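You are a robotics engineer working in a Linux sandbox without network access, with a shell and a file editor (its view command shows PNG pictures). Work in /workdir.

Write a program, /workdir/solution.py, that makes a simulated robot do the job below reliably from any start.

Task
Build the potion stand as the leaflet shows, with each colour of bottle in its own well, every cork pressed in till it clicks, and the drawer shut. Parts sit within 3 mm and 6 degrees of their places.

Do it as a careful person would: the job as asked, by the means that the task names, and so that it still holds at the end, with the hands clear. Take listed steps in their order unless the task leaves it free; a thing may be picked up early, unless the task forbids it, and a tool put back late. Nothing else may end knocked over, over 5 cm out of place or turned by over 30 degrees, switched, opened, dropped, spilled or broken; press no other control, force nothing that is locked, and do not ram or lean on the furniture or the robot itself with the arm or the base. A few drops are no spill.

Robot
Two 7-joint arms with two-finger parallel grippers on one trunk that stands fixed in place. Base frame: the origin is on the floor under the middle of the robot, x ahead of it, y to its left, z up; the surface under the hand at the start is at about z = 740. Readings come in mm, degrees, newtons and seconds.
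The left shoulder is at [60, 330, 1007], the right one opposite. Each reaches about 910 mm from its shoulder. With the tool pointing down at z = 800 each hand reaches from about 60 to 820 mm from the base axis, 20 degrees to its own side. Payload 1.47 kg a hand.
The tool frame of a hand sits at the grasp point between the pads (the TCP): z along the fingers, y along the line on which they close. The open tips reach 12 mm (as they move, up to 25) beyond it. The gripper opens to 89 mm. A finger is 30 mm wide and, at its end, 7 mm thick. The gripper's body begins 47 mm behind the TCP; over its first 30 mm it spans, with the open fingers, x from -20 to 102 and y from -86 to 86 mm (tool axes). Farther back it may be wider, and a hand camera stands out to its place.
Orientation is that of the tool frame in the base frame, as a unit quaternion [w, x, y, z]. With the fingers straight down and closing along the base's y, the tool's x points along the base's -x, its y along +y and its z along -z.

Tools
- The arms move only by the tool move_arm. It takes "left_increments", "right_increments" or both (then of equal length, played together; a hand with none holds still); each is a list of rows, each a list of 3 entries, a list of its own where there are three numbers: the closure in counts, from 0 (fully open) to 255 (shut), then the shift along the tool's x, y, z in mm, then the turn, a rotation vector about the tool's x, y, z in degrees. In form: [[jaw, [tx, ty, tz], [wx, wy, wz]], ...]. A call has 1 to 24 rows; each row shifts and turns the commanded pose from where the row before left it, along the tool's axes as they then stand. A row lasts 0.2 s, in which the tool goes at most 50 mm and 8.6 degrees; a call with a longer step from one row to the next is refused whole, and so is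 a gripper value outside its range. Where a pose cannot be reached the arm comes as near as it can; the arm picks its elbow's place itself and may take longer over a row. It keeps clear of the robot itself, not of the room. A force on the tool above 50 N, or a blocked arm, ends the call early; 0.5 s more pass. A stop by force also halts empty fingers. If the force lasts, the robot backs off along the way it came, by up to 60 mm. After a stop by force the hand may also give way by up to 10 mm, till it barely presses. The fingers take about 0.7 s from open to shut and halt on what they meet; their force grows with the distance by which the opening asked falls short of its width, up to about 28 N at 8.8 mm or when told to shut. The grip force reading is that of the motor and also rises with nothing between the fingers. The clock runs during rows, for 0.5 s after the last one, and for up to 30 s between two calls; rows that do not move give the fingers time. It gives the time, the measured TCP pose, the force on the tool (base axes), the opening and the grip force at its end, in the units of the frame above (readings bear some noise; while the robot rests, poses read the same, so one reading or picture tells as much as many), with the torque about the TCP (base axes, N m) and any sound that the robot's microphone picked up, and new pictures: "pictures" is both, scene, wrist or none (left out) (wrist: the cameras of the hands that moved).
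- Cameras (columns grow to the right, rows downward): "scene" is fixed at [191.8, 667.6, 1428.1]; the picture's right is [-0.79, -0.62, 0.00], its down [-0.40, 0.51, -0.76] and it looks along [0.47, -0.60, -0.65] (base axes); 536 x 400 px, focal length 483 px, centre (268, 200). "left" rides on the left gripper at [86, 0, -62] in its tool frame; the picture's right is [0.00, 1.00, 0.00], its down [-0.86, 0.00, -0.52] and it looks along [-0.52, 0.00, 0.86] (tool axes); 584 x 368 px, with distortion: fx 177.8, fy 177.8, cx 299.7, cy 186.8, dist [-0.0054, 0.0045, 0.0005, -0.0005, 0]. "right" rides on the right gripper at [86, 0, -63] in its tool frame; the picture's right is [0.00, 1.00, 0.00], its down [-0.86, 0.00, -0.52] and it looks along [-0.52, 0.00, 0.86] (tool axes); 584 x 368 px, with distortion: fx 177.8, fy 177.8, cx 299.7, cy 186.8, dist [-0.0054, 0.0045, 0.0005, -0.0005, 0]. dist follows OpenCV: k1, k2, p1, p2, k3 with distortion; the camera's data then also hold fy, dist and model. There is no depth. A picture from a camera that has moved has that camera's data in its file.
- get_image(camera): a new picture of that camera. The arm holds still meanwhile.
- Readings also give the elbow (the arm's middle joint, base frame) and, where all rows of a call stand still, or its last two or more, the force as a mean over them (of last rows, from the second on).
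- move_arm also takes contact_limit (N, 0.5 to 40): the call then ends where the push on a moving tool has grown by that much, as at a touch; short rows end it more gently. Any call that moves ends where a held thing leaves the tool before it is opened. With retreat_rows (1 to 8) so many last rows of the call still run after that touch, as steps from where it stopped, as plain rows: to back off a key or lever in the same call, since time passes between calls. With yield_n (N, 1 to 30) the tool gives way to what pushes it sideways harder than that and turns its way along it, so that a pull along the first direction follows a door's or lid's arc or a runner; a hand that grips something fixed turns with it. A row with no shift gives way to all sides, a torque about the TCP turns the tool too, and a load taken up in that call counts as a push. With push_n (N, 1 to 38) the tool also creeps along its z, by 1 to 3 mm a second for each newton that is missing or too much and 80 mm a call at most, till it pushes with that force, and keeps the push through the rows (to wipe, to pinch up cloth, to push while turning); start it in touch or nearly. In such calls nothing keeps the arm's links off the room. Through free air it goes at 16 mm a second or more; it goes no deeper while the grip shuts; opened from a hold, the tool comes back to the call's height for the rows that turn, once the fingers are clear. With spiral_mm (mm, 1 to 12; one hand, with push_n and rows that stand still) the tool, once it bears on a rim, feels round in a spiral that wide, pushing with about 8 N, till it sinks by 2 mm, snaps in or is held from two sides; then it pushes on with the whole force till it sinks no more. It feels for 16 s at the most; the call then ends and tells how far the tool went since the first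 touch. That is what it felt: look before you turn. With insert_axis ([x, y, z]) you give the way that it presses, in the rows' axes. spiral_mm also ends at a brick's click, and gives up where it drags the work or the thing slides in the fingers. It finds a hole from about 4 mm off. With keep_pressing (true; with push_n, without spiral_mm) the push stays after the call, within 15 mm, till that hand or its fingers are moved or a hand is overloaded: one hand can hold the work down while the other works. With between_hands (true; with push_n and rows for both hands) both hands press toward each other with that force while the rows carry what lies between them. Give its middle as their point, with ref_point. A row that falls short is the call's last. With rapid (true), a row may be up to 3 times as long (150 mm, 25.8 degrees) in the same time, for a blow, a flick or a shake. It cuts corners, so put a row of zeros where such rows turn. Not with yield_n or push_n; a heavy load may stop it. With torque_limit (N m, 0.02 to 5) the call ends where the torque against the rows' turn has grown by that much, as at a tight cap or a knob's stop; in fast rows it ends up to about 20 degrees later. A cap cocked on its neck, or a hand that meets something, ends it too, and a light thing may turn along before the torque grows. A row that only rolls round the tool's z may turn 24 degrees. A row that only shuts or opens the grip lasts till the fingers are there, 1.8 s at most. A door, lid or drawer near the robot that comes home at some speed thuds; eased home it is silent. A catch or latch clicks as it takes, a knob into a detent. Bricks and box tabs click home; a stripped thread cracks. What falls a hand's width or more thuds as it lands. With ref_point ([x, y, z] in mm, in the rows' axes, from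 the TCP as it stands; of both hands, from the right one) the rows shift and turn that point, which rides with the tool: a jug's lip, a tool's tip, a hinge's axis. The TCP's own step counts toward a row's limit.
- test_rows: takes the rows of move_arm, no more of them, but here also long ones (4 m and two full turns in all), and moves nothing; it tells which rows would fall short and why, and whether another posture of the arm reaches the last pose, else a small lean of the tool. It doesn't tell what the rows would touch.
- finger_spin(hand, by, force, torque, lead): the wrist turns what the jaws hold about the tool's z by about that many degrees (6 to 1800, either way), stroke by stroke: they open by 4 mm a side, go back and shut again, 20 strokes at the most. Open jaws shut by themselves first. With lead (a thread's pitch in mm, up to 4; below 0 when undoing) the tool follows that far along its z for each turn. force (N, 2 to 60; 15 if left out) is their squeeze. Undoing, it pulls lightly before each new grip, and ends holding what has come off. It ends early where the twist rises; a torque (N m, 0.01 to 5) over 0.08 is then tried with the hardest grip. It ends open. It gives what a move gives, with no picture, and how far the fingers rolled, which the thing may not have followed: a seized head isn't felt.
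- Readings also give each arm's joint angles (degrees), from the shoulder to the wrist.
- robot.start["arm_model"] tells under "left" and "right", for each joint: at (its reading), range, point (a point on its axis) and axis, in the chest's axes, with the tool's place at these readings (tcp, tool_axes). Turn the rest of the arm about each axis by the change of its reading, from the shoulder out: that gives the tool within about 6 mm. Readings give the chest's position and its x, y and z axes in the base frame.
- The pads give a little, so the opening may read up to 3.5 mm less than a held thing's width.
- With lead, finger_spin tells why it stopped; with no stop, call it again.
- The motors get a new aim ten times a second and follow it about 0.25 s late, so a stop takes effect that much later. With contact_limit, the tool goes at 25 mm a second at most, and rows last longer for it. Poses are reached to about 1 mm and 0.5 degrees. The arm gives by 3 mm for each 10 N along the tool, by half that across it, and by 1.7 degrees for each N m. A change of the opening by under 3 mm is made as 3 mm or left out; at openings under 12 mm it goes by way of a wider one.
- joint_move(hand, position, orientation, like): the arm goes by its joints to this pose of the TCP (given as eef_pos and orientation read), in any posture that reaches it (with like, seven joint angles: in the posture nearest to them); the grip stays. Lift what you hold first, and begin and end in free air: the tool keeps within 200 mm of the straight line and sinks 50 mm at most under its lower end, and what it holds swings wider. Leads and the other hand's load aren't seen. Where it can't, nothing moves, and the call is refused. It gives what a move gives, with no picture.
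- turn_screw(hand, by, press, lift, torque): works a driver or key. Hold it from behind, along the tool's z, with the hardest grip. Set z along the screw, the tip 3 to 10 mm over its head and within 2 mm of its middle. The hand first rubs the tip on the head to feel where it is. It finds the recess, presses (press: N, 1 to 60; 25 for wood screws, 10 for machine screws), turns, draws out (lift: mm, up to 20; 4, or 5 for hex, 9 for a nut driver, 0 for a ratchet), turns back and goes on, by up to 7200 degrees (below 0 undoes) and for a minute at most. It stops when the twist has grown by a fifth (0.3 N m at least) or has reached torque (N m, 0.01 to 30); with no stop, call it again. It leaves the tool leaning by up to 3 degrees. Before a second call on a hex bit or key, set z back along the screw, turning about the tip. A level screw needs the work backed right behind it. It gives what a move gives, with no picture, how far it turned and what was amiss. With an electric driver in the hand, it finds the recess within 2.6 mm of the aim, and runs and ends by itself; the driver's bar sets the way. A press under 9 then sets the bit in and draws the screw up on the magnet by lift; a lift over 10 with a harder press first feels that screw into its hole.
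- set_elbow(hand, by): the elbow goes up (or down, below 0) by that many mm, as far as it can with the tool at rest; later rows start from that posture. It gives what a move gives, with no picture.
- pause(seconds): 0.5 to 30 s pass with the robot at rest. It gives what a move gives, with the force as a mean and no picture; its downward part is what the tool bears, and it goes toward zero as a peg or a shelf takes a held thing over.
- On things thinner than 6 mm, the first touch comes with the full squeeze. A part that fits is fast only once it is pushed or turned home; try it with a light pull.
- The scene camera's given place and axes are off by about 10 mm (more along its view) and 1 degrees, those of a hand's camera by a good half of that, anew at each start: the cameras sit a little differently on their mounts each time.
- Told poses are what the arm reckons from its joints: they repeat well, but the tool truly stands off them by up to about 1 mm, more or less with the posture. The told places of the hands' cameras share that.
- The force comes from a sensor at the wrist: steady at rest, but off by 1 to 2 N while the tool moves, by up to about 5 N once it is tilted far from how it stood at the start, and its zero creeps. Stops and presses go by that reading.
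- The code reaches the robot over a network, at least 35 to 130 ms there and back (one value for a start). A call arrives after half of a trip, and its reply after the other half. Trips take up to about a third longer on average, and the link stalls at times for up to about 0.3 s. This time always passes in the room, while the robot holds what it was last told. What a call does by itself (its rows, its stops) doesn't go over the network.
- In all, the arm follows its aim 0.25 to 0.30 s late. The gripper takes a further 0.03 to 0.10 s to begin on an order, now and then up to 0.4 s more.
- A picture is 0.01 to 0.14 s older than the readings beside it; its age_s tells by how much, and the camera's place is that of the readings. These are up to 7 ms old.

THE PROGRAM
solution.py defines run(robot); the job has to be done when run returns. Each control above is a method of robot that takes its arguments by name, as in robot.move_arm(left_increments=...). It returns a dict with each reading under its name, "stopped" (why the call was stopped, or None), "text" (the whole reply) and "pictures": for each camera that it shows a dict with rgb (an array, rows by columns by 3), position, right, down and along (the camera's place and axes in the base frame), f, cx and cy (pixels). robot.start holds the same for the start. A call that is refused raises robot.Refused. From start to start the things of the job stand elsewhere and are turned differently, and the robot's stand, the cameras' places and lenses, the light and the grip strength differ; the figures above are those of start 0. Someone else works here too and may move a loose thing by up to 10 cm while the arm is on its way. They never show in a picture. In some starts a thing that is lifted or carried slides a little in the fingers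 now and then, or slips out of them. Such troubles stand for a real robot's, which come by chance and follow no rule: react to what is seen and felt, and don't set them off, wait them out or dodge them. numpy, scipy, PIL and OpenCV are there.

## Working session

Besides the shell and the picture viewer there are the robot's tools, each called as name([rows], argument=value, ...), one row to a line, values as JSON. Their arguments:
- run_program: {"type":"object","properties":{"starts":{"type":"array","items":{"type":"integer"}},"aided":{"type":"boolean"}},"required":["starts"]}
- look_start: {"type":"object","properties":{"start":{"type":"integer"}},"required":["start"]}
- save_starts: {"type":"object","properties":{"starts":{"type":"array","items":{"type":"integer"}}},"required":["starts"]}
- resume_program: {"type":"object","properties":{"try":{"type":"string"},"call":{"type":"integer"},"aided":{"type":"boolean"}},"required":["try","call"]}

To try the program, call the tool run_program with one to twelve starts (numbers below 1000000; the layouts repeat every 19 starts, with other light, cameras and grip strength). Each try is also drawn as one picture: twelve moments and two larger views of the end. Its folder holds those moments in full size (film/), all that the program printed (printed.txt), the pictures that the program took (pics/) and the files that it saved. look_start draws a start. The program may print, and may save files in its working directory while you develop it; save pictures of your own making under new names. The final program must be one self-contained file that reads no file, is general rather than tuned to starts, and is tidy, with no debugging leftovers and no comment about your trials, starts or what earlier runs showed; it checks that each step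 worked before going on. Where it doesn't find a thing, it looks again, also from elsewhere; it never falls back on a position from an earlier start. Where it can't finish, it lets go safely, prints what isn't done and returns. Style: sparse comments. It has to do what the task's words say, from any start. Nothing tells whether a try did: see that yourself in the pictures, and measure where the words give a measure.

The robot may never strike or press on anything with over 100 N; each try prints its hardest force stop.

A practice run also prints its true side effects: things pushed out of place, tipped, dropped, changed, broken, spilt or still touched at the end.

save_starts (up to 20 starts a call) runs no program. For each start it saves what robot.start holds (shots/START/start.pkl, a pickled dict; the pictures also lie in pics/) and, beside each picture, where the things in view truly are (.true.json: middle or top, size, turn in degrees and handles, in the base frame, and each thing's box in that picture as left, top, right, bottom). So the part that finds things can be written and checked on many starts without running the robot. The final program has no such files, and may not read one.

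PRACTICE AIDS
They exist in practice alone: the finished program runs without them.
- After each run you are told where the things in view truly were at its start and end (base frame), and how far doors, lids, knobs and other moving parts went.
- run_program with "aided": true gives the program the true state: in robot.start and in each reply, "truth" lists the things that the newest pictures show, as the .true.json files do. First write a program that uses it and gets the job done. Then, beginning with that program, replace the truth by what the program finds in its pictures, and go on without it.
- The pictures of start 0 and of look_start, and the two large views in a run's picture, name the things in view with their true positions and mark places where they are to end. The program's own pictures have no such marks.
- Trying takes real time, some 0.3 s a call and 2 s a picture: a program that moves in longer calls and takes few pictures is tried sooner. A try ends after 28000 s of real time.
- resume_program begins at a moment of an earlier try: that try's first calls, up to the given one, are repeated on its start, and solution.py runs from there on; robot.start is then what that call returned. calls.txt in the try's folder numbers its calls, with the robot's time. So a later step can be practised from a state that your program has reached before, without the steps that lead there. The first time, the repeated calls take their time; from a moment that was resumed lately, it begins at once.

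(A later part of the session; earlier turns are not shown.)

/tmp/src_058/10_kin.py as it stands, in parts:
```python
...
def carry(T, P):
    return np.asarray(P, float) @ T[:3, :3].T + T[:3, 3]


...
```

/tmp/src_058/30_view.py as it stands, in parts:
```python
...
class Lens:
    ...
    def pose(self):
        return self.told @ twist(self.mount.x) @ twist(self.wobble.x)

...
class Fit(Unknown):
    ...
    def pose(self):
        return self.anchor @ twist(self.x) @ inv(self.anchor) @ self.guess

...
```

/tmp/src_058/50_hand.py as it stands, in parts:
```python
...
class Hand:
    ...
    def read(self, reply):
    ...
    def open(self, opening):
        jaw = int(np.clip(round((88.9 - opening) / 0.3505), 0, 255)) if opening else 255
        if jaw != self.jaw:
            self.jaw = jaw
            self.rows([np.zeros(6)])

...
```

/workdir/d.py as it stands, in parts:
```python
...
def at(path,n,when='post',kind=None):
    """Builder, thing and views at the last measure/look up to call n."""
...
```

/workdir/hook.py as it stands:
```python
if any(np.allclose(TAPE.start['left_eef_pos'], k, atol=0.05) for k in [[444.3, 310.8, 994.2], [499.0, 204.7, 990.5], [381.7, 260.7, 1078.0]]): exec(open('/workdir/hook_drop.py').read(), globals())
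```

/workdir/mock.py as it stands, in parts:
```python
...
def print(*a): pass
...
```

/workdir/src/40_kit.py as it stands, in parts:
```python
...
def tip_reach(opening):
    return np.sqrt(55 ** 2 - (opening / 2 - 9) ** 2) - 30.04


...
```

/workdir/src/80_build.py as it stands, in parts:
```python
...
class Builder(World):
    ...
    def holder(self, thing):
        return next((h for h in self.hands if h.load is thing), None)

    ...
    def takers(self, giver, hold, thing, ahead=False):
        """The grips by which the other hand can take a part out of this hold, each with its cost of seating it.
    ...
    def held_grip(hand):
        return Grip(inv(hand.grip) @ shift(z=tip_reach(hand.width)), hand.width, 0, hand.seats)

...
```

```bash
cd /workdir; cp /tmp/src_058/40_kit.py src/40_kit.py; ./mk.sh; mv hook.py hook_last.py; cat > t133.py <<'E'
exec(open('d.py').read())
for n in (555,625,635):
    b,_,V=at('058_start128',n,kind='look'); s=b.sign
    g=b.holder(s); hold=b.held_grip(g)
    for ahead in (False,True):
        t=time.time(); o=b.takers(g,hold,s,ahead)
        print(n,g.side,hold.pose[:3,3].round(0),ahead,[(round(c,1),x.width,x.seats,carry(x.pose,(0,0,tip_reach(x.width)))[1].round()) for c,x in o[:6]],round(time.time()-t,1))
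E
OMP_NUM_THREADS=1 python t133.py
```

```text
 555 right [ 0.  6. 49.] False [(13.0, 28, False, -75.0), (13.0, 28, False, -75.0), (13.0, 28, False, -75.0), (13.0, 28, False, -75.0), (13.0, 28, False, 75.0), (13.0, 28, False, 75.0)] 0.1
 555 right [ 0.  6. 49.] True [(13.0, 28, False, -75.0), (13.0, 28, False, -75.0), (13.0, 28, False, -75.0), (13.0, 28, False, -75.0), (13.0, 28, False, 75.0), (13.0, 28, False, 75.0)] 1.5
 625 left [ 22. -36.  19.] False [(12.1, 40.2, False, 8.0), (12.1, 40.2, False, 8.0), (12.3, 40, False, 22.0), (12.3, 40, False, 22.0), (12.5, 38.1, False, 36.0), (12.5, 38.1, False, 36.0)] 0.3
 625 left [ 22. -36.  19.] True [(12.5, 38.1, False, 36.0), (12.5, 38.1, False, 36.0), (13.0, 28, False, -75.0), (13.0, 28, False, -75.0), (13.0, 28, False, 75.0), (13.0, 28, False, 75.0)] 2.8
 635 right [-22.   8.  20.] False [(12.5, 38.1, False, -36.0), (12.5, 38.1, False, -36.0), (13.0, 28, False, -75.0), (13.0, 28, False, -75.0), (13.0, 28, False, 75.0), (13.0, 28, False, 75.0)] 0.2
 635 right [-22.   8.  20.] True [(13.0, 28, False, -75.0), (13.0, 28, False, -75.0), (13.0, 28, False, 75.0), (13.0, 28, False, 75.0), (16.0, 38.1, False, 51.0), (16.0, 38.1, False, 51.0)] 1.8
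```

```bash
cd /workdir; ls hook*.py; (OMP_NUM_THREADS=1 timeout 400 python mock.py 0 6 0.15 | cut -c1-200 > o1.txt &) ; OMP_NUM_THREADS=1 timeout 400 python mock.py 6 12 0.15 | cut -c1-200; sleep 20; cat o1.txt
```

```text
hook_drop.py
hook_exp.py
hook_last.py
hook_off.py
6 L6 57s calls 423 short 0 ev 1 {'set down': 1} ok  
7 L7 48s calls 416 short 0 ev 2 {'set down': 1} ok  
8 L8 78s calls 485 short 0 ev 1 {'set down': 2} ok  
9 L9 73s calls 490 short 0 ev 6 {'set down': 2} ok  
10 L10 73s calls 442 short 0 ev 3 {'set down': 1} ok  
0 L0 32s calls 398 short 0 ev 0 {} ok  
1 L1 73s calls 437 short 0 ev 2 {'set down': 1} ok  
2 L2 58s calls 427 short 0 ev 0 {'set down': 1} ok  
3 L3 92s calls 435 short 0 ev 4 {'set down': 2} NOT DONE ['cork of the blue bottle'] ['pink bottle@[  9. 183.] z[0. 0. 1.]', 'cork of the pi@[ 81. 305.] z[ 0. -0. -1.]', 'cork of the pi@[-122.  225.] 
4 L4 67s calls 487 short 0 ev 4 {'set down': 2, 'hand over': 1} ok  
5 L5 65s calls 479 short 0 ev 4 {'set down': 2, 'hand over': 1} ok  
```

run_program(starts=[142,143,144,145,146,147,148,149])

```text
start 142: the program ran to its end; ended at 1683 s after 1161 calls; force stops 0; side effects: none; picture: runs/059_start142/film.png
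truly, at the start (base frame, mm): potion stand base middle [495.0, -17.0, 757.0], turned -90.0 degrees; stepped side middle [524.0, 118.0, 830.0], turned 0.0 degrees; stepped side middle [525.0, -152.0, 830.0], turned 0.0 degrees; three-well shelf middle [351.0, -278.0, 760.0], turned -90.0 degrees; two-well shelf middle [426.0, -278.0, 760.0], turned -90.0 degrees; potions sign middle [576.0, -272.0, 766.0], turned -90.0 degrees; herb drawer middle [501.0, -272.0, 762.0], turned -90.0 degrees; potion bottle middle [648.0, 222.0, 769.0], turned 20.0 degrees; potion bottle middle [471.0, 309.0, 769.0], turned 60.0 degrees; potion bottle middle [567.0, 294.0, 769.0], turned -143.0 degrees; potion bottle middle [486.0, 224.0, 769.0], turned 166.0 degrees; potion bottle middle [305.0, 315.0, 769.0], turned -166.0 degrees; cork middle [540.0, 364.0, 747.0], turned 60.0 degrees; cork middle [448.0, 131.0, 753.0], turned 14.0 degrees; cork middle [563.0, 147.0, 753.0], turned -158.0 degrees; cork middle [336.0, 186.0, 753.0], turned 159.0 degrees
truly, at the end (base frame, mm): potion stand base middle [497.0, -17.0, 757.0], turned -90.0 degrees; stepped side middle [497.0, 46.0, 836.0], turned 0.0 degrees; stepped side middle [497.0, -78.0, 836.0], turned 0.0 degrees; three-well shelf middle [470.0, -16.0, 799.0], turned -90.0 degrees; two-well shelf middle [512.0, -16.0, 839.0], turned -90.0 degrees; potions sign middle [540.0, -16.0, 917.0], turned -90.0 degrees; herb drawer middle [463.0, -16.0, 776.0], turned -90.0 degrees; potion bottle middle [470.0, 20.0, 821.0], turned 43.0 degrees; potion bottle middle [470.0, -16.0, 821.0], turned -56.0 degrees; potion bottle middle [470.0, -52.0, 821.0], turned -26.0 degrees; potion bottle middle [512.0, 4.0, 861.0], turned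 -65.0 degrees; potion bottle middle [512.0, -36.0, 861.0], turned 101.0 degrees; cork middle [470.0, 20.0, 847.0], turned -160.0 degrees; cork middle [470.0, -16.0, 847.0], turned 144.0 degrees; cork middle [470.0, -52.0, 847.0], turned -149.0 degrees; cork middle [512.0, -36.0, 887.0], turned -147.0 degrees
[229 339s] the left side won't go in
[331 460s] the left side won't go in
[1077 1548s] the cork of the blue bottle lies otherwise than was thought
[1161 1683s] The potion stand is built.
[1161 1683s] real time 1980.45 cpu 250.84

start 143: the program ran to its end; ended at 1174 s after 843 calls; force stops 0; side effects: none; picture: runs/059_start143/film.png
truly, at the start (base frame, mm): potion stand base middle [556.0, 30.0, 757.0], turned -89.0 degrees; stepped side middle [583.0, 165.0, 830.0], turned 1.0 degrees; stepped side middle [588.0, -105.0, 830.0], turned 1.0 degrees; three-well shelf middle [416.0, -233.0, 760.0], turned -89.0 degrees; two-well shelf middle [491.0, -232.0, 760.0], turned -89.0 degrees; potions sign middle [641.0, -224.0, 766.0], turned -89.0 degrees; herb drawer middle [566.0, -225.0, 762.0], turned -89.0 degrees; potion bottle middle [587.0, 372.0, 769.0], turned -11.0 degrees; potion bottle middle [645.0, 271.0, 769.0], turned 101.0 degrees; potion bottle middle [317.0, 255.0, 751.0], turned 92.0 degrees; potion bottle middle [573.0, 206.0, 769.0], turned -154.0 degrees; potion bottle middle [677.0, 312.0, 769.0], turned 167.0 degrees; cork middle [351.0, 295.0, 753.0], turned -83.0 degrees; cork middle [444.0, 176.0, 753.0], turned 26.0 degrees; cork middle [539.0, 373.0, 753.0], turned -73.0 degrees; cork middle [608.0, 314.0, 753.0], turned -48.0 degrees
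truly, at the end (base frame, mm): potion stand base middle [558.0, 30.0, 757.0], turned -89.0 degrees; stepped side middle [557.0, 92.0, 836.0], turned 1.0 degrees; stepped side middle [559.0, -32.0, 836.0], turned 1.0 degrees; three-well shelf middle [531.0, 29.0, 799.0], turned -89.0 degrees; two-well shelf middle [572.0, 30.0, 839.0], turned -89.0 degrees; potions sign middle [601.0, 30.0, 917.0], turned -89.0 degrees; herb drawer middle [524.0, 29.0, 776.0], turned -89.0 degrees; potion bottle middle [530.0, 65.0, 821.0], turned -95.0 degrees; potion bottle middle [530.0, 29.0, 821.0], turned 125.0 degrees; potion bottle middle [531.0, -7.0, 821.0], turned -25.0 degrees; potion bottle middle [573.0, 49.0, 861.0], turned -73.0 degrees; potion bottle middle [573.0, 10.0, 861.0], turned -114.0 degrees; cork middle [573.0, 49.0, 887.0], turned -145.0 degrees; cork middle [530.0, 29.0, 847.0], turned -140.0 degrees; cork middle [530.0, 65.0, 847.0], turned -143.0 degrees; cork middle [531.0, -7.0, 847.0], turned -174.0 degrees
[843 1174s] The potion stand is built.
[843 1174s] real time 1447.08 cpu 193.87

start 144: the program ran to its end; ended at 1312 s after 904 calls; force stops 0; side effects: none; picture: runs/059_start144/film.png
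truly, at the start (base frame, mm): potion stand base middle [490.0, -7.0, 757.0], turned -90.0 degrees; stepped side middle [520.0, 128.0, 830.0], turned 0.0 degrees; stepped side middle [520.0, -142.0, 830.0], turned 0.0 degrees; three-well shelf middle [345.0, -267.0, 760.0], turned -90.0 degrees; two-well shelf middle [420.0, -267.0, 760.0], turned -90.0 degrees; potions sign middle [570.0, -262.0, 766.0], turned -90.0 degrees; herb drawer middle [658.0, -295.0, 762.0], turned 163.0 degrees; potion bottle middle [298.0, 392.0, 751.0], turned -180.0 degrees; potion bottle middle [522.0, 262.0, 769.0], turned -119.0 degrees; potion bottle middle [504.0, 324.0, 769.0], turned 167.0 degrees; potion bottle middle [434.0, 380.0, 751.0], turned 5.0 degrees; potion bottle middle [401.0, 207.0, 769.0], turned -144.0 degrees; cork middle [363.0, 344.0, 753.0], turned 158.0 degrees; cork middle [431.0, 295.0, 753.0], turned 36.0 degrees; cork middle [451.0, 192.0, 753.0], turned -151.0 degrees; cork middle [554.0, 303.0, 753.0], turned 27.0 degrees
truly, at the end (base frame, mm): potion stand base middle [492.0, -7.0, 757.0], turned -90.0 degrees; stepped side middle [493.0, 55.0, 836.0], turned 0.0 degrees; stepped side middle [492.0, -69.0, 836.0], turned 0.0 degrees; three-well shelf middle [465.0, -7.0, 799.0], turned -90.0 degrees; two-well shelf middle [507.0, -7.0, 839.0], turned -90.0 degrees; potions sign middle [534.0, -7.0, 917.0], turned -90.0 degrees; herb drawer middle [458.0, -7.0, 776.0], turned -90.0 degrees; potion bottle middle [465.0, 29.0, 821.0], turned 91.0 degrees; potion bottle middle [465.0, -7.0, 821.0], turned -3.0 degrees; potion bottle middle [465.0, -43.0, 821.0], turned 119.0 degrees; potion bottle middle [507.0, 13.0, 861.0], turned -138.0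 degrees; potion bottle middle [507.0, -27.0, 861.0], turned 150.0 degrees; cork middle [507.0, 13.0, 887.0], turned -176.0 degrees; cork middle [465.0, 29.0, 847.0], turned 149.0 degrees; cork middle [465.0, -7.0, 847.0], turned -177.0 degrees; cork middle [507.0, -27.0, 887.0], turned -171.0 degrees
[330 485s] the drawer slipped out of the right hand
[904 1312s] The potion stand is built.
[904 1312s] real time 1591.48 cpu 222.06

start 145: the program ran to its end; ended at 1302 s after 906 calls; force stops 0; side effects: none; picture: runs/059_start145/film.png
truly, at the start (base frame, mm): potion stand base middle [625.0, -13.0, 757.0], turned -88.0 degrees; stepped side middle [651.0, 123.0, 830.0], turned 2.0 degrees; stepped side middle [660.0, -147.0, 830.0], turned 2.0 degrees; three-well shelf middle [489.0, -278.0, 760.0], turned -88.0 degrees; two-well shelf middle [564.0, -275.0, 760.0], turned -88.0 degrees; potions sign middle [714.0, -265.0, 766.0], turned -88.0 degrees; herb drawer middle [639.0, -268.0, 762.0], turned -88.0 degrees; potion bottle middle [545.0, 151.0, 769.0], turned 117.0 degrees; potion bottle middle [767.0, 254.0, 769.0], turned 0.0 degrees; potion bottle middle [485.0, 184.0, 769.0], turned -69.0 degrees; potion bottle middle [380.0, 316.0, 752.0], turned 87.0 degrees; potion bottle middle [495.0, 329.0, 769.0], turned -176.0 degrees; cork middle [428.0, 133.0, 753.0], turned -74.0 degrees; cork middle [503.0, 264.0, 753.0], turned -11.0 degrees; cork middle [545.0, 312.0, 754.0], turned -83.0 degrees; cork middle [464.0, 258.0, 753.0], turned -35.0 degrees
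truly, at the end (base frame, mm): potion stand base middle [627.0, -13.0, 757.0], turned -88.0 degrees; stepped side middle [625.0, 49.0, 836.0], turned 2.0 degrees; stepped side middle [629.0, -75.0, 836.0], turned 2.0 degrees; three-well shelf middle [600.0, -14.0, 799.0], turned -88.0 degrees; two-well shelf middle [642.0, -12.0, 839.0], turned -88.0 degrees; potions sign middle [670.0, -11.0, 917.0], turned -88.0 degrees; herb drawer middle [593.0, -14.0, 776.0], turned -88.0 degrees; potion bottle middle [599.0, 22.0, 821.0], turned 175.0 degrees; potion bottle middle [600.0, -13.0, 821.0], turned 0.0 degrees; potion bottle middle [602.0, -49.0, 821.0], turned -64.0 degrees; potion bottle middle [642.0, 8.0, 861.0], turned -7.0 degrees; potion bottle middle [643.0, -32.0, 861.0], turned -75.0 degrees; cork middle [600.0, -13.0, 847.0], turned -169.0 degrees; cork middle [642.0, 8.0, 887.0], turned 168.0 degrees; cork middle [599.0, 22.0, 847.0], turned -166.0 degrees; cork middle [643.0, -32.0, 887.0], turned 139.0 degrees
[799 1137s] the cork of the blue bottle has shifted too far in the fingers
[832 1194s] the fingers missed the cork of the blue bottle
[906 1302s] The potion stand is built.
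[906 1302s] real time 1543.86 cpu 199.59

start 146: the program ran to its end; ended at 1308 s after 875 calls; force stops 0; side effects: none; picture: runs/059_start146/film.png
truly, at the start (base frame, mm): potion stand base middle [490.0, -7.0, 757.0], turned -90.0 degrees; stepped side middle [520.0, 128.0, 830.0], turned 0.0 degrees; stepped side middle [520.0, -142.0, 830.0], turned 0.0 degrees; three-well shelf middle [345.0, -267.0, 760.0], turned -90.0 degrees; two-well shelf middle [420.0, -267.0, 760.0], turned -90.0 degrees; potions sign middle [570.0, -262.0, 766.0], turned -90.0 degrees; herb drawer middle [495.0, -262.0, 762.0], turned -90.0 degrees; potion bottle middle [466.0, 213.0, 769.0], turned -132.0 degrees; potion bottle middle [265.0, 113.0, 752.0], turned 91.0 degrees; potion bottle middle [491.0, 337.0, 769.0], turned -17.0 degrees; potion bottle middle [627.0, 258.0, 769.0], turned -75.0 degrees; potion bottle middle [410.0, 205.0, 769.0], turned 45.0 degrees; cork middle [580.0, 212.0, 753.0], turned 14.0 degrees; cork middle [628.0, 370.0, 748.0], turned 151.0 degrees; cork middle [260.0, 149.0, 747.0], turned -18.0 degrees; cork middle [366.0, 339.0, 753.0], turned 19.0 degrees
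truly, at the end (base frame, mm): potion stand base middle [491.0, -7.0, 757.0], turned -90.0 degrees; stepped side middle [492.0, 55.0, 836.0], turned 0.0 degrees; stepped side middle [492.0, -69.0, 836.0], turned 0.0 degrees; three-well shelf middle [464.0, -7.0, 799.0], turned -90.0 degrees; two-well shelf middle [505.0, -7.0, 839.0], turned -90.0 degrees; potions sign middle [534.0, -7.0, 917.0], turned -90.0 degrees; herb drawer middle [457.0, -7.0, 776.0], turned -90.0 degrees; potion bottle middle [465.0, 29.0, 821.0], turned 144.0 degrees; potion bottle middle [465.0, -7.0, 821.0], turned -73.0 degrees; potion bottle middle [465.0, -43.0, 821.0], turned -72.0 degrees; potion bottle middle [505.0, 13.0, 861.0], turned -43.0 degrees; potion bottle middle [506.0, -27.0, 861.0], turned -111.0 degrees; cork middle [505.0, 13.0, 887.0], turned 148.0 degrees; cork middle [465.0, -43.0, 847.0], turned -1.0 degrees; cork middle [506.0, -27.0, 887.0], turned 5.0 degrees; cork middle [465.0, 29.0, 847.0], turned -174.0 degrees
[801 1199s] the cork of the blue bottle isn't where it was
[875 1308s] The potion stand is built.
[875 1308s] real time 1521.32 cpu 201.79

start 147: the program ran to its end; ended at 1368 s after 980 calls; force stops 0; side effects: none; picture: runs/059_start147/film.png
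truly, at the start (base frame, mm): potion stand base middle [601.0, 87.0, 757.0], turned -88.0 degrees; stepped side middle [627.0, 223.0, 830.0], turned 2.0 degrees; stepped side middle [635.0, -47.0, 830.0], turned 2.0 degrees; three-well shelf middle [464.0, -177.0, 760.0], turned -88.0 degrees; two-well shelf middle [539.0, -175.0, 760.0], turned -88.0 degrees; potions sign middle [689.0, -165.0, 766.0], turned -88.0 degrees; herb drawer middle [774.0, -177.0, 762.0], turned -14.0 degrees; potion bottle middle [527.0, 211.0, 769.0], turned -136.0 degrees; potion bottle middle [366.0, 356.0, 751.0], turned -85.0 degrees; potion bottle middle [665.0, 389.0, 769.0], turned -106.0 degrees; potion bottle middle [604.0, 341.0, 769.0], turned 59.0 degrees; potion bottle middle [691.0, 283.0, 769.0], turned 78.0 degrees; cork middle [464.0, 414.0, 753.0], turned -12.0 degrees; cork middle [672.0, 346.0, 753.0], turned -151.0 degrees; cork middle [555.0, 421.0, 753.0], turned 10.0 degrees; cork middle [640.0, 247.0, 753.0], turned 8.0 degrees
truly, at the end (base frame, mm): potion stand base middle [603.0, 86.0, 757.0], turned -88.0 degrees; stepped side middle [601.0, 148.0, 836.0], turned 2.0 degrees; stepped side middle [605.0, 24.0, 836.0], turned 2.0 degrees; three-well shelf middle [576.0, 85.0, 799.0], turned -88.0 degrees; two-well shelf middle [618.0, 86.0, 839.0], turned -88.0 degrees; potions sign middle [646.0, 88.0, 917.0], turned -88.0 degrees; herb drawer middle [569.0, 85.0, 776.0], turned -88.0 degrees; potion bottle middle [575.0, 121.0, 821.0], turned -91.0 degrees; potion bottle middle [576.0, 85.0, 821.0], turned 70.0 degrees; potion bottle middle [577.0, 49.0, 821.0], turned -25.0 degrees; potion bottle middle [617.0, 106.0, 861.0], turned 105.0 degrees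; potion bottle middle [619.0, 66.0, 861.0], turned 122.0 degrees; cork middle [617.0, 106.0, 887.0], turned -137.0 degrees; cork middle [575.0, 121.0, 847.0], turned 112.0 degrees; cork middle [576.0, 85.0, 847.0], turned -147.0 degrees; cork middle [577.0, 49.0, 847.0], turned -144.0 degrees
[980 1368s] The potion stand is built.
[980 1368s] real time 1628.16 cpu 194.65

start 148: the program ran to its end; ended at 1191 s after 851 calls; force stops 0; side effects: none; picture: runs/059_start148/film.png
truly, at the start (base frame, mm): potion stand base middle [561.0, 39.0, 757.0], turned -90.0 degrees; stepped side middle [591.0, 174.0, 830.0], turned 0.0 degrees; stepped side middle [590.0, -96.0, 830.0], turned 0.0 degrees; three-well shelf middle [415.0, -221.0, 760.0], turned -90.0 degrees; two-well shelf middle [490.0, -221.0, 760.0], turned -90.0 degrees; potions sign middle [640.0, -216.0, 766.0], turned -90.0 degrees; herb drawer middle [567.0, -267.0, 762.0], turned -91.0 degrees; potion bottle middle [507.0, 357.0, 769.0], turned 61.0 degrees; potion bottle middle [654.0, 229.0, 769.0], turned 71.0 degrees; potion bottle middle [496.0, 189.0, 769.0], turned 172.0 degrees; potion bottle middle [410.0, 417.0, 763.0], turned -80.0 degrees; potion bottle middle [516.0, 292.0, 769.0], turned -15.0 degrees; cork middle [335.0, 197.0, 747.0], turned 93.0 degrees; cork middle [477.0, 417.0, 747.0], turned -21.0 degrees; cork middle [317.0, 80.0, 747.0], turned -135.0 degrees; cork middle [365.0, 304.0, 753.0], turned 70.0 degrees
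truly, at the end (base frame, mm): potion stand base middle [565.0, 38.0, 757.0], turned -90.0 degrees; stepped side middle [565.0, 100.0, 836.0], turned 0.0 degrees; stepped side middle [565.0, -24.0, 836.0], turned 0.0 degrees; three-well shelf middle [537.0, 38.0, 799.0], turned -90.0 degrees; two-well shelf middle [579.0, 38.0, 839.0], turned -90.0 degrees; potions sign middle [608.0, 38.0, 917.0], turned -90.0 degrees; herb drawer middle [531.0, 38.0, 776.0], turned -90.0 degrees; potion bottle middle [538.0, 74.0, 821.0], turned 140.0 degrees; potion bottle middle [538.0, 38.0, 821.0], turned 95.0 degrees; potion bottle middle [538.0, 2.0, 821.0], turned -47.0 degrees; potion bottle middle [580.0, 58.0, 861.0], turned 77.0 degrees; potion bottle middle [580.0, 18.0, 861.0], turned 83.0 degrees; cork middle [580.0, 18.0, 887.0], turned -161.0 degrees; cork middle [538.0, 74.0, 847.0], turned 100.0 degrees; cork middle [580.0, 58.0, 887.0], turned -162.0 degrees; cork middle [538.0, 2.0, 847.0], turned -146.0 degrees
[851 1191s] The potion stand is built.
[851 1191s] real time 1468.33 cpu 191.31

start 149: the program ran to its end; ended at 1169 s after 839 calls; force stops 0; side effects: none; picture: runs/059_start149/film.png
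truly, at the start (base frame, mm): potion stand base middle [537.0, -118.0, 757.0], turned -91.0 degrees; stepped side middle [569.0, 17.0, 830.0], turned -1.0 degrees; stepped side middle [565.0, -253.0, 830.0], turned -1.0 degrees; three-well shelf middle [389.0, -376.0, 760.0], turned -91.0 degrees; two-well shelf middle [464.0, -377.0, 760.0], turned -91.0 degrees; potions sign middle [614.0, -374.0, 766.0], turned -91.0 degrees; herb drawer middle [546.0, -418.0, 762.0], turned 104.0 degrees; potion bottle middle [455.0, 49.0, 769.0], turned -14.0 degrees; potion bottle middle [309.0, 95.0, 751.0], turned 90.0 degrees; potion bottle middle [490.0, 230.0, 769.0], turned -69.0 degrees; potion bottle middle [398.0, 280.0, 751.0], turned 4.0 degrees; potion bottle middle [603.0, 150.0, 769.0], turned 175.0 degrees; cork middle [498.0, 134.0, 753.0], turned 109.0 degrees; cork middle [348.0, 118.0, 753.0], turned 59.0 degrees; cork middle [426.0, 211.0, 753.0], turned 35.0 degrees; cork middle [439.0, 11.0, 753.0], turned 88.0 degrees
truly, at the end (base frame, mm): potion stand base middle [540.0, -118.0, 757.0], turned -91.0 degrees; stepped side middle [541.0, -56.0, 836.0], turned -1.0 degrees; stepped side middle [539.0, -180.0, 836.0], turned -1.0 degrees; three-well shelf middle [513.0, -117.0, 799.0], turned -91.0 degrees; two-well shelf middle [555.0, -118.0, 839.0], turned -91.0 degrees; potions sign middle [583.0, -118.0, 917.0], turned -91.0 degrees; herb drawer middle [506.0, -117.0, 776.0], turned -91.0 degrees; potion bottle middle [513.0, -81.0, 821.0], turned -61.0 degrees; potion bottle middle [513.0, -117.0, 821.0], turned -108.0 degrees; potion bottle middle [512.0, -153.0, 821.0], turned -73.0 degrees; potion bottle middle [555.0, -98.0, 861.0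], turned -161.0 degrees; potion bottle middle [555.0, -138.0, 861.0], turned 173.0 degrees; cork middle [513.0, -81.0, 847.0], turned 165.0 degrees; cork middle [555.0, -98.0, 887.0], turned 165.0 degrees; cork middle [555.0, -138.0, 887.0], turned 28.0 degrees; cork middle [512.0, -153.0, 847.0], turned 160.0 degrees
[452 623s] the red bottle isn't where it was
[839 1169s] The potion stand is built.
[839 1169s] real time 1364.99 cpu 176.07
```

```bash
cd /workdir; awk '/right side/{exit} {print}' runs/059_start142/trace.txt | grep -v -E "roam|aside" | cut -c1-150 | sed -n 1,200p | grep -v -E "  part|stand " | head -170
```

```text
[12 10s] calibrate True 0.81
[116 171s] stock [0.85, 0.88, 0.76, 0.78, 0.82, 0.82, 0.74] [495.4 -18.1 745.5]
[116 171s] hunt [ 508.  -273.   745.8] [0. 0. 1.] 0.76 1202.63 509.07
[116 171s] levelled [-0.  -0.   0.3 -0.3  0.9  0. ] 0.76 0.74 25.52
[116 171s] found drawer [ 508.5 -272.9  745.7] [0. 0. 1.] 0.74
[116 171s] found yellow bottle [486.3 222.6 745.8] [0. 0. 1.] 0.66
[116 171s] found pink bottle [306.2 314.  745.3] [0. 0. 1.] 0.78
[116 171s] found green bottle [471.2 307.2 745.8] [0. 0. 1.] 0.65
[116 171s] found red bottle [648.5 221.4 745.7] [-0.  0.  1.] 0.75
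[116 171s] found blue bottle [568.3 293.3 745.3] [-0. -0.  1.] 0.75
[116 171s] found cork of the yellow bottle [387.7  14.5 752.4] [-0.2 -1.  -0.1] 0.64
[116 171s] found cork of the pink bottle [450.3 130.5 752.3] [-1.  -0.2 -0. ] 0.62
[116 171s] found cork of the green bottle [335.6 186.1 752.9] [ 0.9 -0.4 -0. ] 0.62
[116 171s] found cork of the red bottle [562.3 145.  752.1] [0.9 0.4 0. ] 0.58
[116 171s] found cork of the blue bottle [542.2 363.7 746.6] [-0.6 -0.8 -0. ] 0.52
[116 171s] sits left side [29.6 73.2 -6.   0.  -0.   0.1]
[116 171s] pick left side r tilt25 az0 cam-0.4 room8.0 +16
[122 209s] confirm 0.88 145 [ 0.7  1.   0.2 -0.   0.1 -0.1]
[125 213s] closed 5.9 5.7 [-0.   0.2 -0.2 -0.1  0.3  0.1] [ 0.  -0.2  0.2]
[126 215s] insert r tilt25 az0 cam-0.4 room8.0 +9
[130 220s] watch 2.07 [  6.9  27.9  -0.   89.6  23.   89.7 -52.8]
[135 226s] measure 0.8 246 [ 1.7 -0.3 -2.   0.2  0.1 -0.3]
[139 230s] measure 0.63 241 [-1.  -0.2 -0.  -0.1 -0.6  0.9]
[141 234s] peck [-0.5 -0.5  8.4 -0.1  0.1 -0.1] [ 0.1 -0.2  0.4] True
[143 237s] peck [-0.9 -0.2  8.2 -0.   0.2 -0.1] [0.1 0.3 0.1] True
[145 239s] peck [-0.9 -0.5  8.1 -0.   0.2 -0. ] [ 0.1  0.1 -0.1] True
[147 242s] peck [ 0.8  0.8  8.9  0.2 -0.2 -0.1] [0.  0.2 0.6] True
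[149 245s] peck [-0.7 -0.2  8.1  0.1 -0.2 -0.1] [-0.3 -0.1  0.3] True
[151 248s] peck [ 1.  -0.   8.9  0.1 -0.2  0.4] [0.1 0.2 0.6] True
[154 248s] measure 0.76 249 [ 0.9  0.1 -0.2  0.1  0.6 -0.6]
[156 251s] peck [-0.7 -0.   8.7 -0.1  0.2  0.2] [0.1 0.1 0.7] True
[158 254s] peck [-0.  -0.6  8.6 -0.1  0.2  0.2] [0.  0.1 0.7] True
[160 256s] peck [ 0.7  0.2  8.7  0.3 -0.2 -0.3] [0.2 0.2 0.5] True
[162 259s] peck [-0.4 -0.1  8.7 -0.5 -0.1 -0.4] [0.1 0.1 0.6] True
[164 262s] peck [-0.  -1.   8.5 -0.5  0.   0.2] [0.2 0.3 0.5] True
[166 264s] peck [-0.4  1.2  8.7  0.3 -0.1  0.3] [0.1 0.  0.3] True
[167 265s] watch 2.13 [ 14.   43.1   0.   72.9  14.6  96.  -66.7]
[170 268s] measure 0.76 218 [-0.5  0.2 -0.1  0.2  0.3  0.2]
[172 271s] peck [ 0.1  0.2  8.3  0.2  0.2 -0.1] [-0.1  0.   0.8] True
[174 274s] peck [ 0.4 -0.1  8.4 -0.3  0.  -0.2] [0.2 0.1 0.5] True
[176 277s] peck [-0.2 -0.3  8.3 -0.3  0.  -0.2] [0.2 0.3 0.6] True
[178 279s] peck [ 0.1 -0.3  8.4 -0.3  0.  -0.2] [0.1 0.2 0.5] True
[180 282s] peck [ 1.   1.1  8.2  0.4 -0.1  0.4] [0.  0.4 0.4] True
[182 284s] peck [ 0.2  0.2  8.4 -0.  -0.4  0.3] [-0.1  0.2  0.8] True
[185 285s] measure 0.75 221 [ 0.1 -0.2 -0.2  0.1  0.4 -0.1]
[187 289s] peck [-0.3 -0.5  8.7 -0.1  0.  -0.1] [-0.1  0.2  0.8] True
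[189 292s] peck [ 0.2  0.4  8.6 -0.2  0.  -0.1] [-0.1  0.2  0.7] True
[191 294s] peck [-0.8 -0.5  8.5 -0.2  0.  -0.1] [0.1 0.3 0.3] True
[193 296s] peck [ 0.4  0.3  8.5  0.2  0.3 -0.1] [0.  0.4 0.2] True
[195 299s] peck [-1.   0.4  8.3  0.2  0.3 -0.1] [-0.1  0.1  0.7] True
[197 301s] peck [ 0.5 -0.7  8.8  0.1 -0.2  0.4] [0.1 0.3 0.3] True
[198 302s] watch 2.07 [  6.8  28.1  -0.   89.1  22.9  90.  -52.8]
[201 305s] measure 0.76 252 [ 0.3 -0.1  0.1 -0.1 -0.1 -0.1]
[203 308s] peck [ 0.2  0.3  8.5 -0.2  0.1  0.2] [0.  0.3 0.8] True
[205 310s] peck [-0.6  0.1  8.4 -0.2  0.1  0.2] [-0.3  0.3  0.8] True
[207 313s] peck [ 1.  -0.3  8.5 -0.2  0.1 -0.3] [0.1 0.3 0.4] True
[209 316s] peck [-0.1  0.5  8.4 -0.2  0.2 -0.3] [0.2 0.4 0.5] True
[211 318s] peck [ 0.1 -0.7  8.5  0.2 -0.3 -0.3] [0.2 0.5 0.2] True
[213 321s] peck [ 1.3  0.6  8.5  0.2 -0.2  0.2] [0.  0.3 0.7] True
[216 322s] measure 0.63 245 [-0.8 -0.2 -0.4  0.2 -0.4  1.2]
[218 325s] peck [ 0.2  0.5  9.1  0.1 -0.2 -0.1] [0.  0.2 0.6] True
[220 328s] peck [ 0.8 -0.4  9.6 -0.1  0.   0.1] [0.1 0.2 0.5] True
[222 330s] peck [ 0.4  0.9  9.3 -0.1  0.   0.1] [0.3 0.2 0.8] True
[224 333s] peck [-0.9 -0.9  8.7  0.1  0.3 -0.6] [-0.1  0.3  0.1] True
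[226 335s] peck [ 0.6  0.7  9.6  0.1  0.2 -0.6] [0.2 0.3 0.6] True
[228 338s] peck [-0.7  0.9  9.4  0.  -0.1  0.4] [0.  0.3 0.4] True
[229 339s] TROUBLE the left side won't go in False
[229 339s] insert r tilt25 az1 cam-0.4 room8.0 +9
[232 342s] watch 1.6 None
[234 342s] measure 0.79 244 [ 1.4 -0.   0.6 -0.2  0.6 -1.1]
[238 346s] measure 0.74 251 [-0.4  0.2 -0.2  0.1  0.1 -0. ]
[240 349s] peck [ 0.3  0.2  8.6  0.2 -0.1 -0.2] [0.1 0.  0.5] True
[242 352s] peck [-0.2  0.3  8.6  0.2 -0.1 -0.2] [0.3 0.1 0.2] True
[244 354s] peck [-0.  -0.1  8.5 -0.1 -0.2 -0.2] [0.3 0.1 0.1] True
[246 357s] peck [-0.   0.3  8.6 -0.1 -0.2 -0.2] [0.4 0.1 0. ] True
[248 360s] peck [-0.7  0.3  8.5  0.3 -0.   0.3] [0.2 0.1 0.4] True
[250 362s] peck [ 0.3 -0.5  8.3 -0.2  0.2  0.3] [0.3 0.1 0.2] True
[253 363s] measure 0.74 244 [-0.3 -0.1 -0.4 -0.2  0.1  0.1]
[255 366s] peck [ 0.3 -0.2  8.6  0.1  0.2  0.3] [0.3 0.  0.6] True
[257 369s] peck [-0.5 -0.4  8.8 -0.3  0.1 -0.3] [0.2 0.1 0.4] True
[259 371s] peck [-0.2 -0.   8.9 -0.3  0.1 -0.3] [0.3 0.1 0.1] True
[261 374s] peck [-0.2  0.7  8.9  0.5  0.  -0.2] [0.2 0.  0.4] True
[263 376s] peck [ 0.7 -0.3  8.9 -0.  -0.4  0.4] [ 0.4 -0.1  0. ] True
[265 379s] peck [-0.6  0.4  8.4 -0.4  0.1  0.3] [0.2 0.  0.5] True
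[266 380s] watch 2.14 [ 14.   43.2   0.   72.8  14.6  96.1 -66.7]
[269 382s] measure 0.74 216 [0.5 0.1 0.9 0.2 0.3 0.2]
[271 386s] peck [-0.1 -0.2  7.2 -0.1 -0.   0.1] [0.4 0.2 0.5] True
[273 389s] peck [ 0.4  0.2  6.9 -0.1  0.1 -0.1] [0.2 0.  0.5] True
[275 392s] peck [ 0.1 -0.1  6.9 -0.1 -0.  -0.5] [0.3 0.  0.5] True
[277 394s] peck [ 0.  -1.2  7.  -0.1 -0.  -0.5] [0.5 0.2 0.3] True
[279 398s] peck [-0.1  0.3  7.  -0.1  0.1 -0.1] [0.3 0.1 0.4] True
[281 400s] peck [-0.8 -0.5  6.9 -0.1  0.1  0.5] [ 0.2 -0.1  0.7] True
[284 401s] measure 0.72 216 [0.8 0.2 0.1 0.3 0.7 0. ]
[286 405s] peck [ 0.2  0.4  6.7  0.3  0.  -0.2] [ 0.3 -0.1  0.4] True
[288 408s] peck [ 0.3  0.8  6.8  0.3  0.  -0.2] [0.3 0.1 0.6] True
[290 411s] peck [-0.1  0.4  6.9  0.3  0.  -0.2] [0.3 0.1 0.3] True
[292 413s] peck [ 1.   0.3  6.8  0.3  0.  -0.2] [0.4 0.  0.1] True
[294 416s] peck [-0.3  0.3  6.8 -0.2 -0.2 -0.2] [0.2 0.  0.4] True
[296 419s] peck [ 0.3 -0.4  6.8 -0.2 -0.2  0.3] [0.2 0.  0.4] True
[297 420s] watch 2.07 [  6.8  28.2   0.   89.   22.9  90.1 -52.8]
[300 423s] measure 0.75 255 [-0.8 -0.1 -0.6 -0.3 -0.3 -0.2]
[302 427s] peck [-0.6 -0.   8.2  0.1  0.3  0.1] [0.4 0.1 0.4] True
[304 429s] peck [-0.2  0.   7.8  0.1  0.2  0.2] [ 0.4  0.  -0.1] True
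[306 432s] peck [ 1.  -0.4  8.  -0.3 -0.1 -0.2] [0.5 0.  0.2] True
[308 435s] peck [-0.   0.3  8.3 -0.3 -0.1 -0.2] [0.2 0.1 0.5] True
[310 438s] peck [-0.5 -0.6  8.1  0.1  0.2 -0.3] [0.4 0.2 0.4] True
[312 440s] peck [0.5 0.4 8.1 0.1 0.3 0.2] [0.1 0.1 0.2] True
[315 441s] measure 0.68 251 [-2.4 -0.2 -2.1 -0.1 -0.5  0.6]
[318 444s] measure 0.65 274 [ 1.  -0.1  0.2  0.7  0.3  0.5]
[320 447s] peck [-0.3  0.4 10.5  0.   0.1 -0. ] [0.2 0.  0.2] True
[322 450s] peck [ 0.  -0.5 10.3  0.   0.1 -0.1] [0.1 0.2 0.4] True
[324 452s] peck [ 0.2  1.2 10.2  0.   0.1 -0. ] [ 0.3  0.  -0.2] True
[326 454s] peck [-0.9 -0.9 10.3  0.1  0.1 -0.6] [0.4 0.3 0.1] True
[328 457s] peck [ 0.6  0.5 10.2  0.1  0.1 -0.1] [0.4 0.2 0.3] True
[330 459s] peck [-0.7  0.1 10.4 -0.3 -0.3  0.5] [0.5 0.1 0.4] True
[331 460s] TROUBLE the left side won't go in False
[331 460s] insert r tilt26 az2 cam-0.4 room8.0 +9
[334 464s] watch 1.6 None
[336 464s] measure 0.8 258 [ 1.3 -0.2  1.5 -0.7  0.3 -1. ]
[340 467s] measure 0.67 266 [-1.5  0.4 -0.4  0.3 -0.3  0.6]
[342 471s] peck [ 0.1  0.5  9.3  0.2 -0.1 -0.3] [ 0.  -0.3  0.8] True
[344 474s] peck [ 0.1  0.7  9.4  0.2 -0.1 -0.3] [ 0.1 -0.1  0.7] True
[346 476s] peck [-0.7  0.   9.3  0.   0.1 -0.1] [ 0.  -0.1  0.6] True
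[348 478s] peck [ 0.2  0.8  9.5  0.   0.1 -0.1] [ 0.  -0.2  0.7] True
[350 481s] peck [-0.7  0.2  9.6  0.   0.   0.4] [ 0.1 -0.3  0.7] True
[352 484s] peck [ 0.1 -0.1  9.7  0.   0.   0.4] [ 0.1 -0.1  0.6] True
[355 484s] measure 0.68 274 [ 0.2 -0.2 -0.5  0.8  0.3  0.2]
[357 488s] peck [ 0.2  0.   9.9 -0.1 -0.1 -0. ] [ 0.2 -0.1  1.1] True
[359 490s] peck [ 0.5 -0.6 10.1 -0.1 -0.1 -0. ] [ 0.1 -0.2  0.6] True
[361 493s] peck [ 0.4  0.3  9.9 -0.  -0.1 -0.1] [-0.3 -0.1  0.9] True
[363 495s] peck [ 0.4  0.3  9.9 -0.1 -0.1 -0. ] [ 0.  -0.2  1. ] True
[365 498s] peck [ 0.7 -0.6 10.  -0.2 -0.1 -0. ] [ 0.  -0.2  1. ] True
[367 500s] peck [-0.5  0.8  9.7  0.3  0.1  0.4] [-0.2 -0.3  0.6] True
[368 501s] watch 2.19 [ 11.9  25.8  -0.  105.4  44.6  54.3 157.1]
[376 512s] measure 0.76 289 [-0.7 -0.   2.8 -1.  -0.1 -0.9]
[379 515s] measure 0.75 285 [ 0.6 -0.4  0.4 -0.   0.2  0.1]
[382 521s] peck [-0.2  0.3 -0.3 -0.1  0.1 -0.1] [-0.1 -0.2  0.6] True
[384 521s] measure 0.77 261 [-0.4 -0.1 -0.6  0.6 -0.1  0.2]
[384 521s] short [0.4 0.4]
[388 524s] measure 0.79 372 [-0.2 -0.   0.3 -0.3  0.1 -0.2]
[388 524s] sits left side [-0.2  0.2  0.6 -0.2  0.1 -0.2]
```

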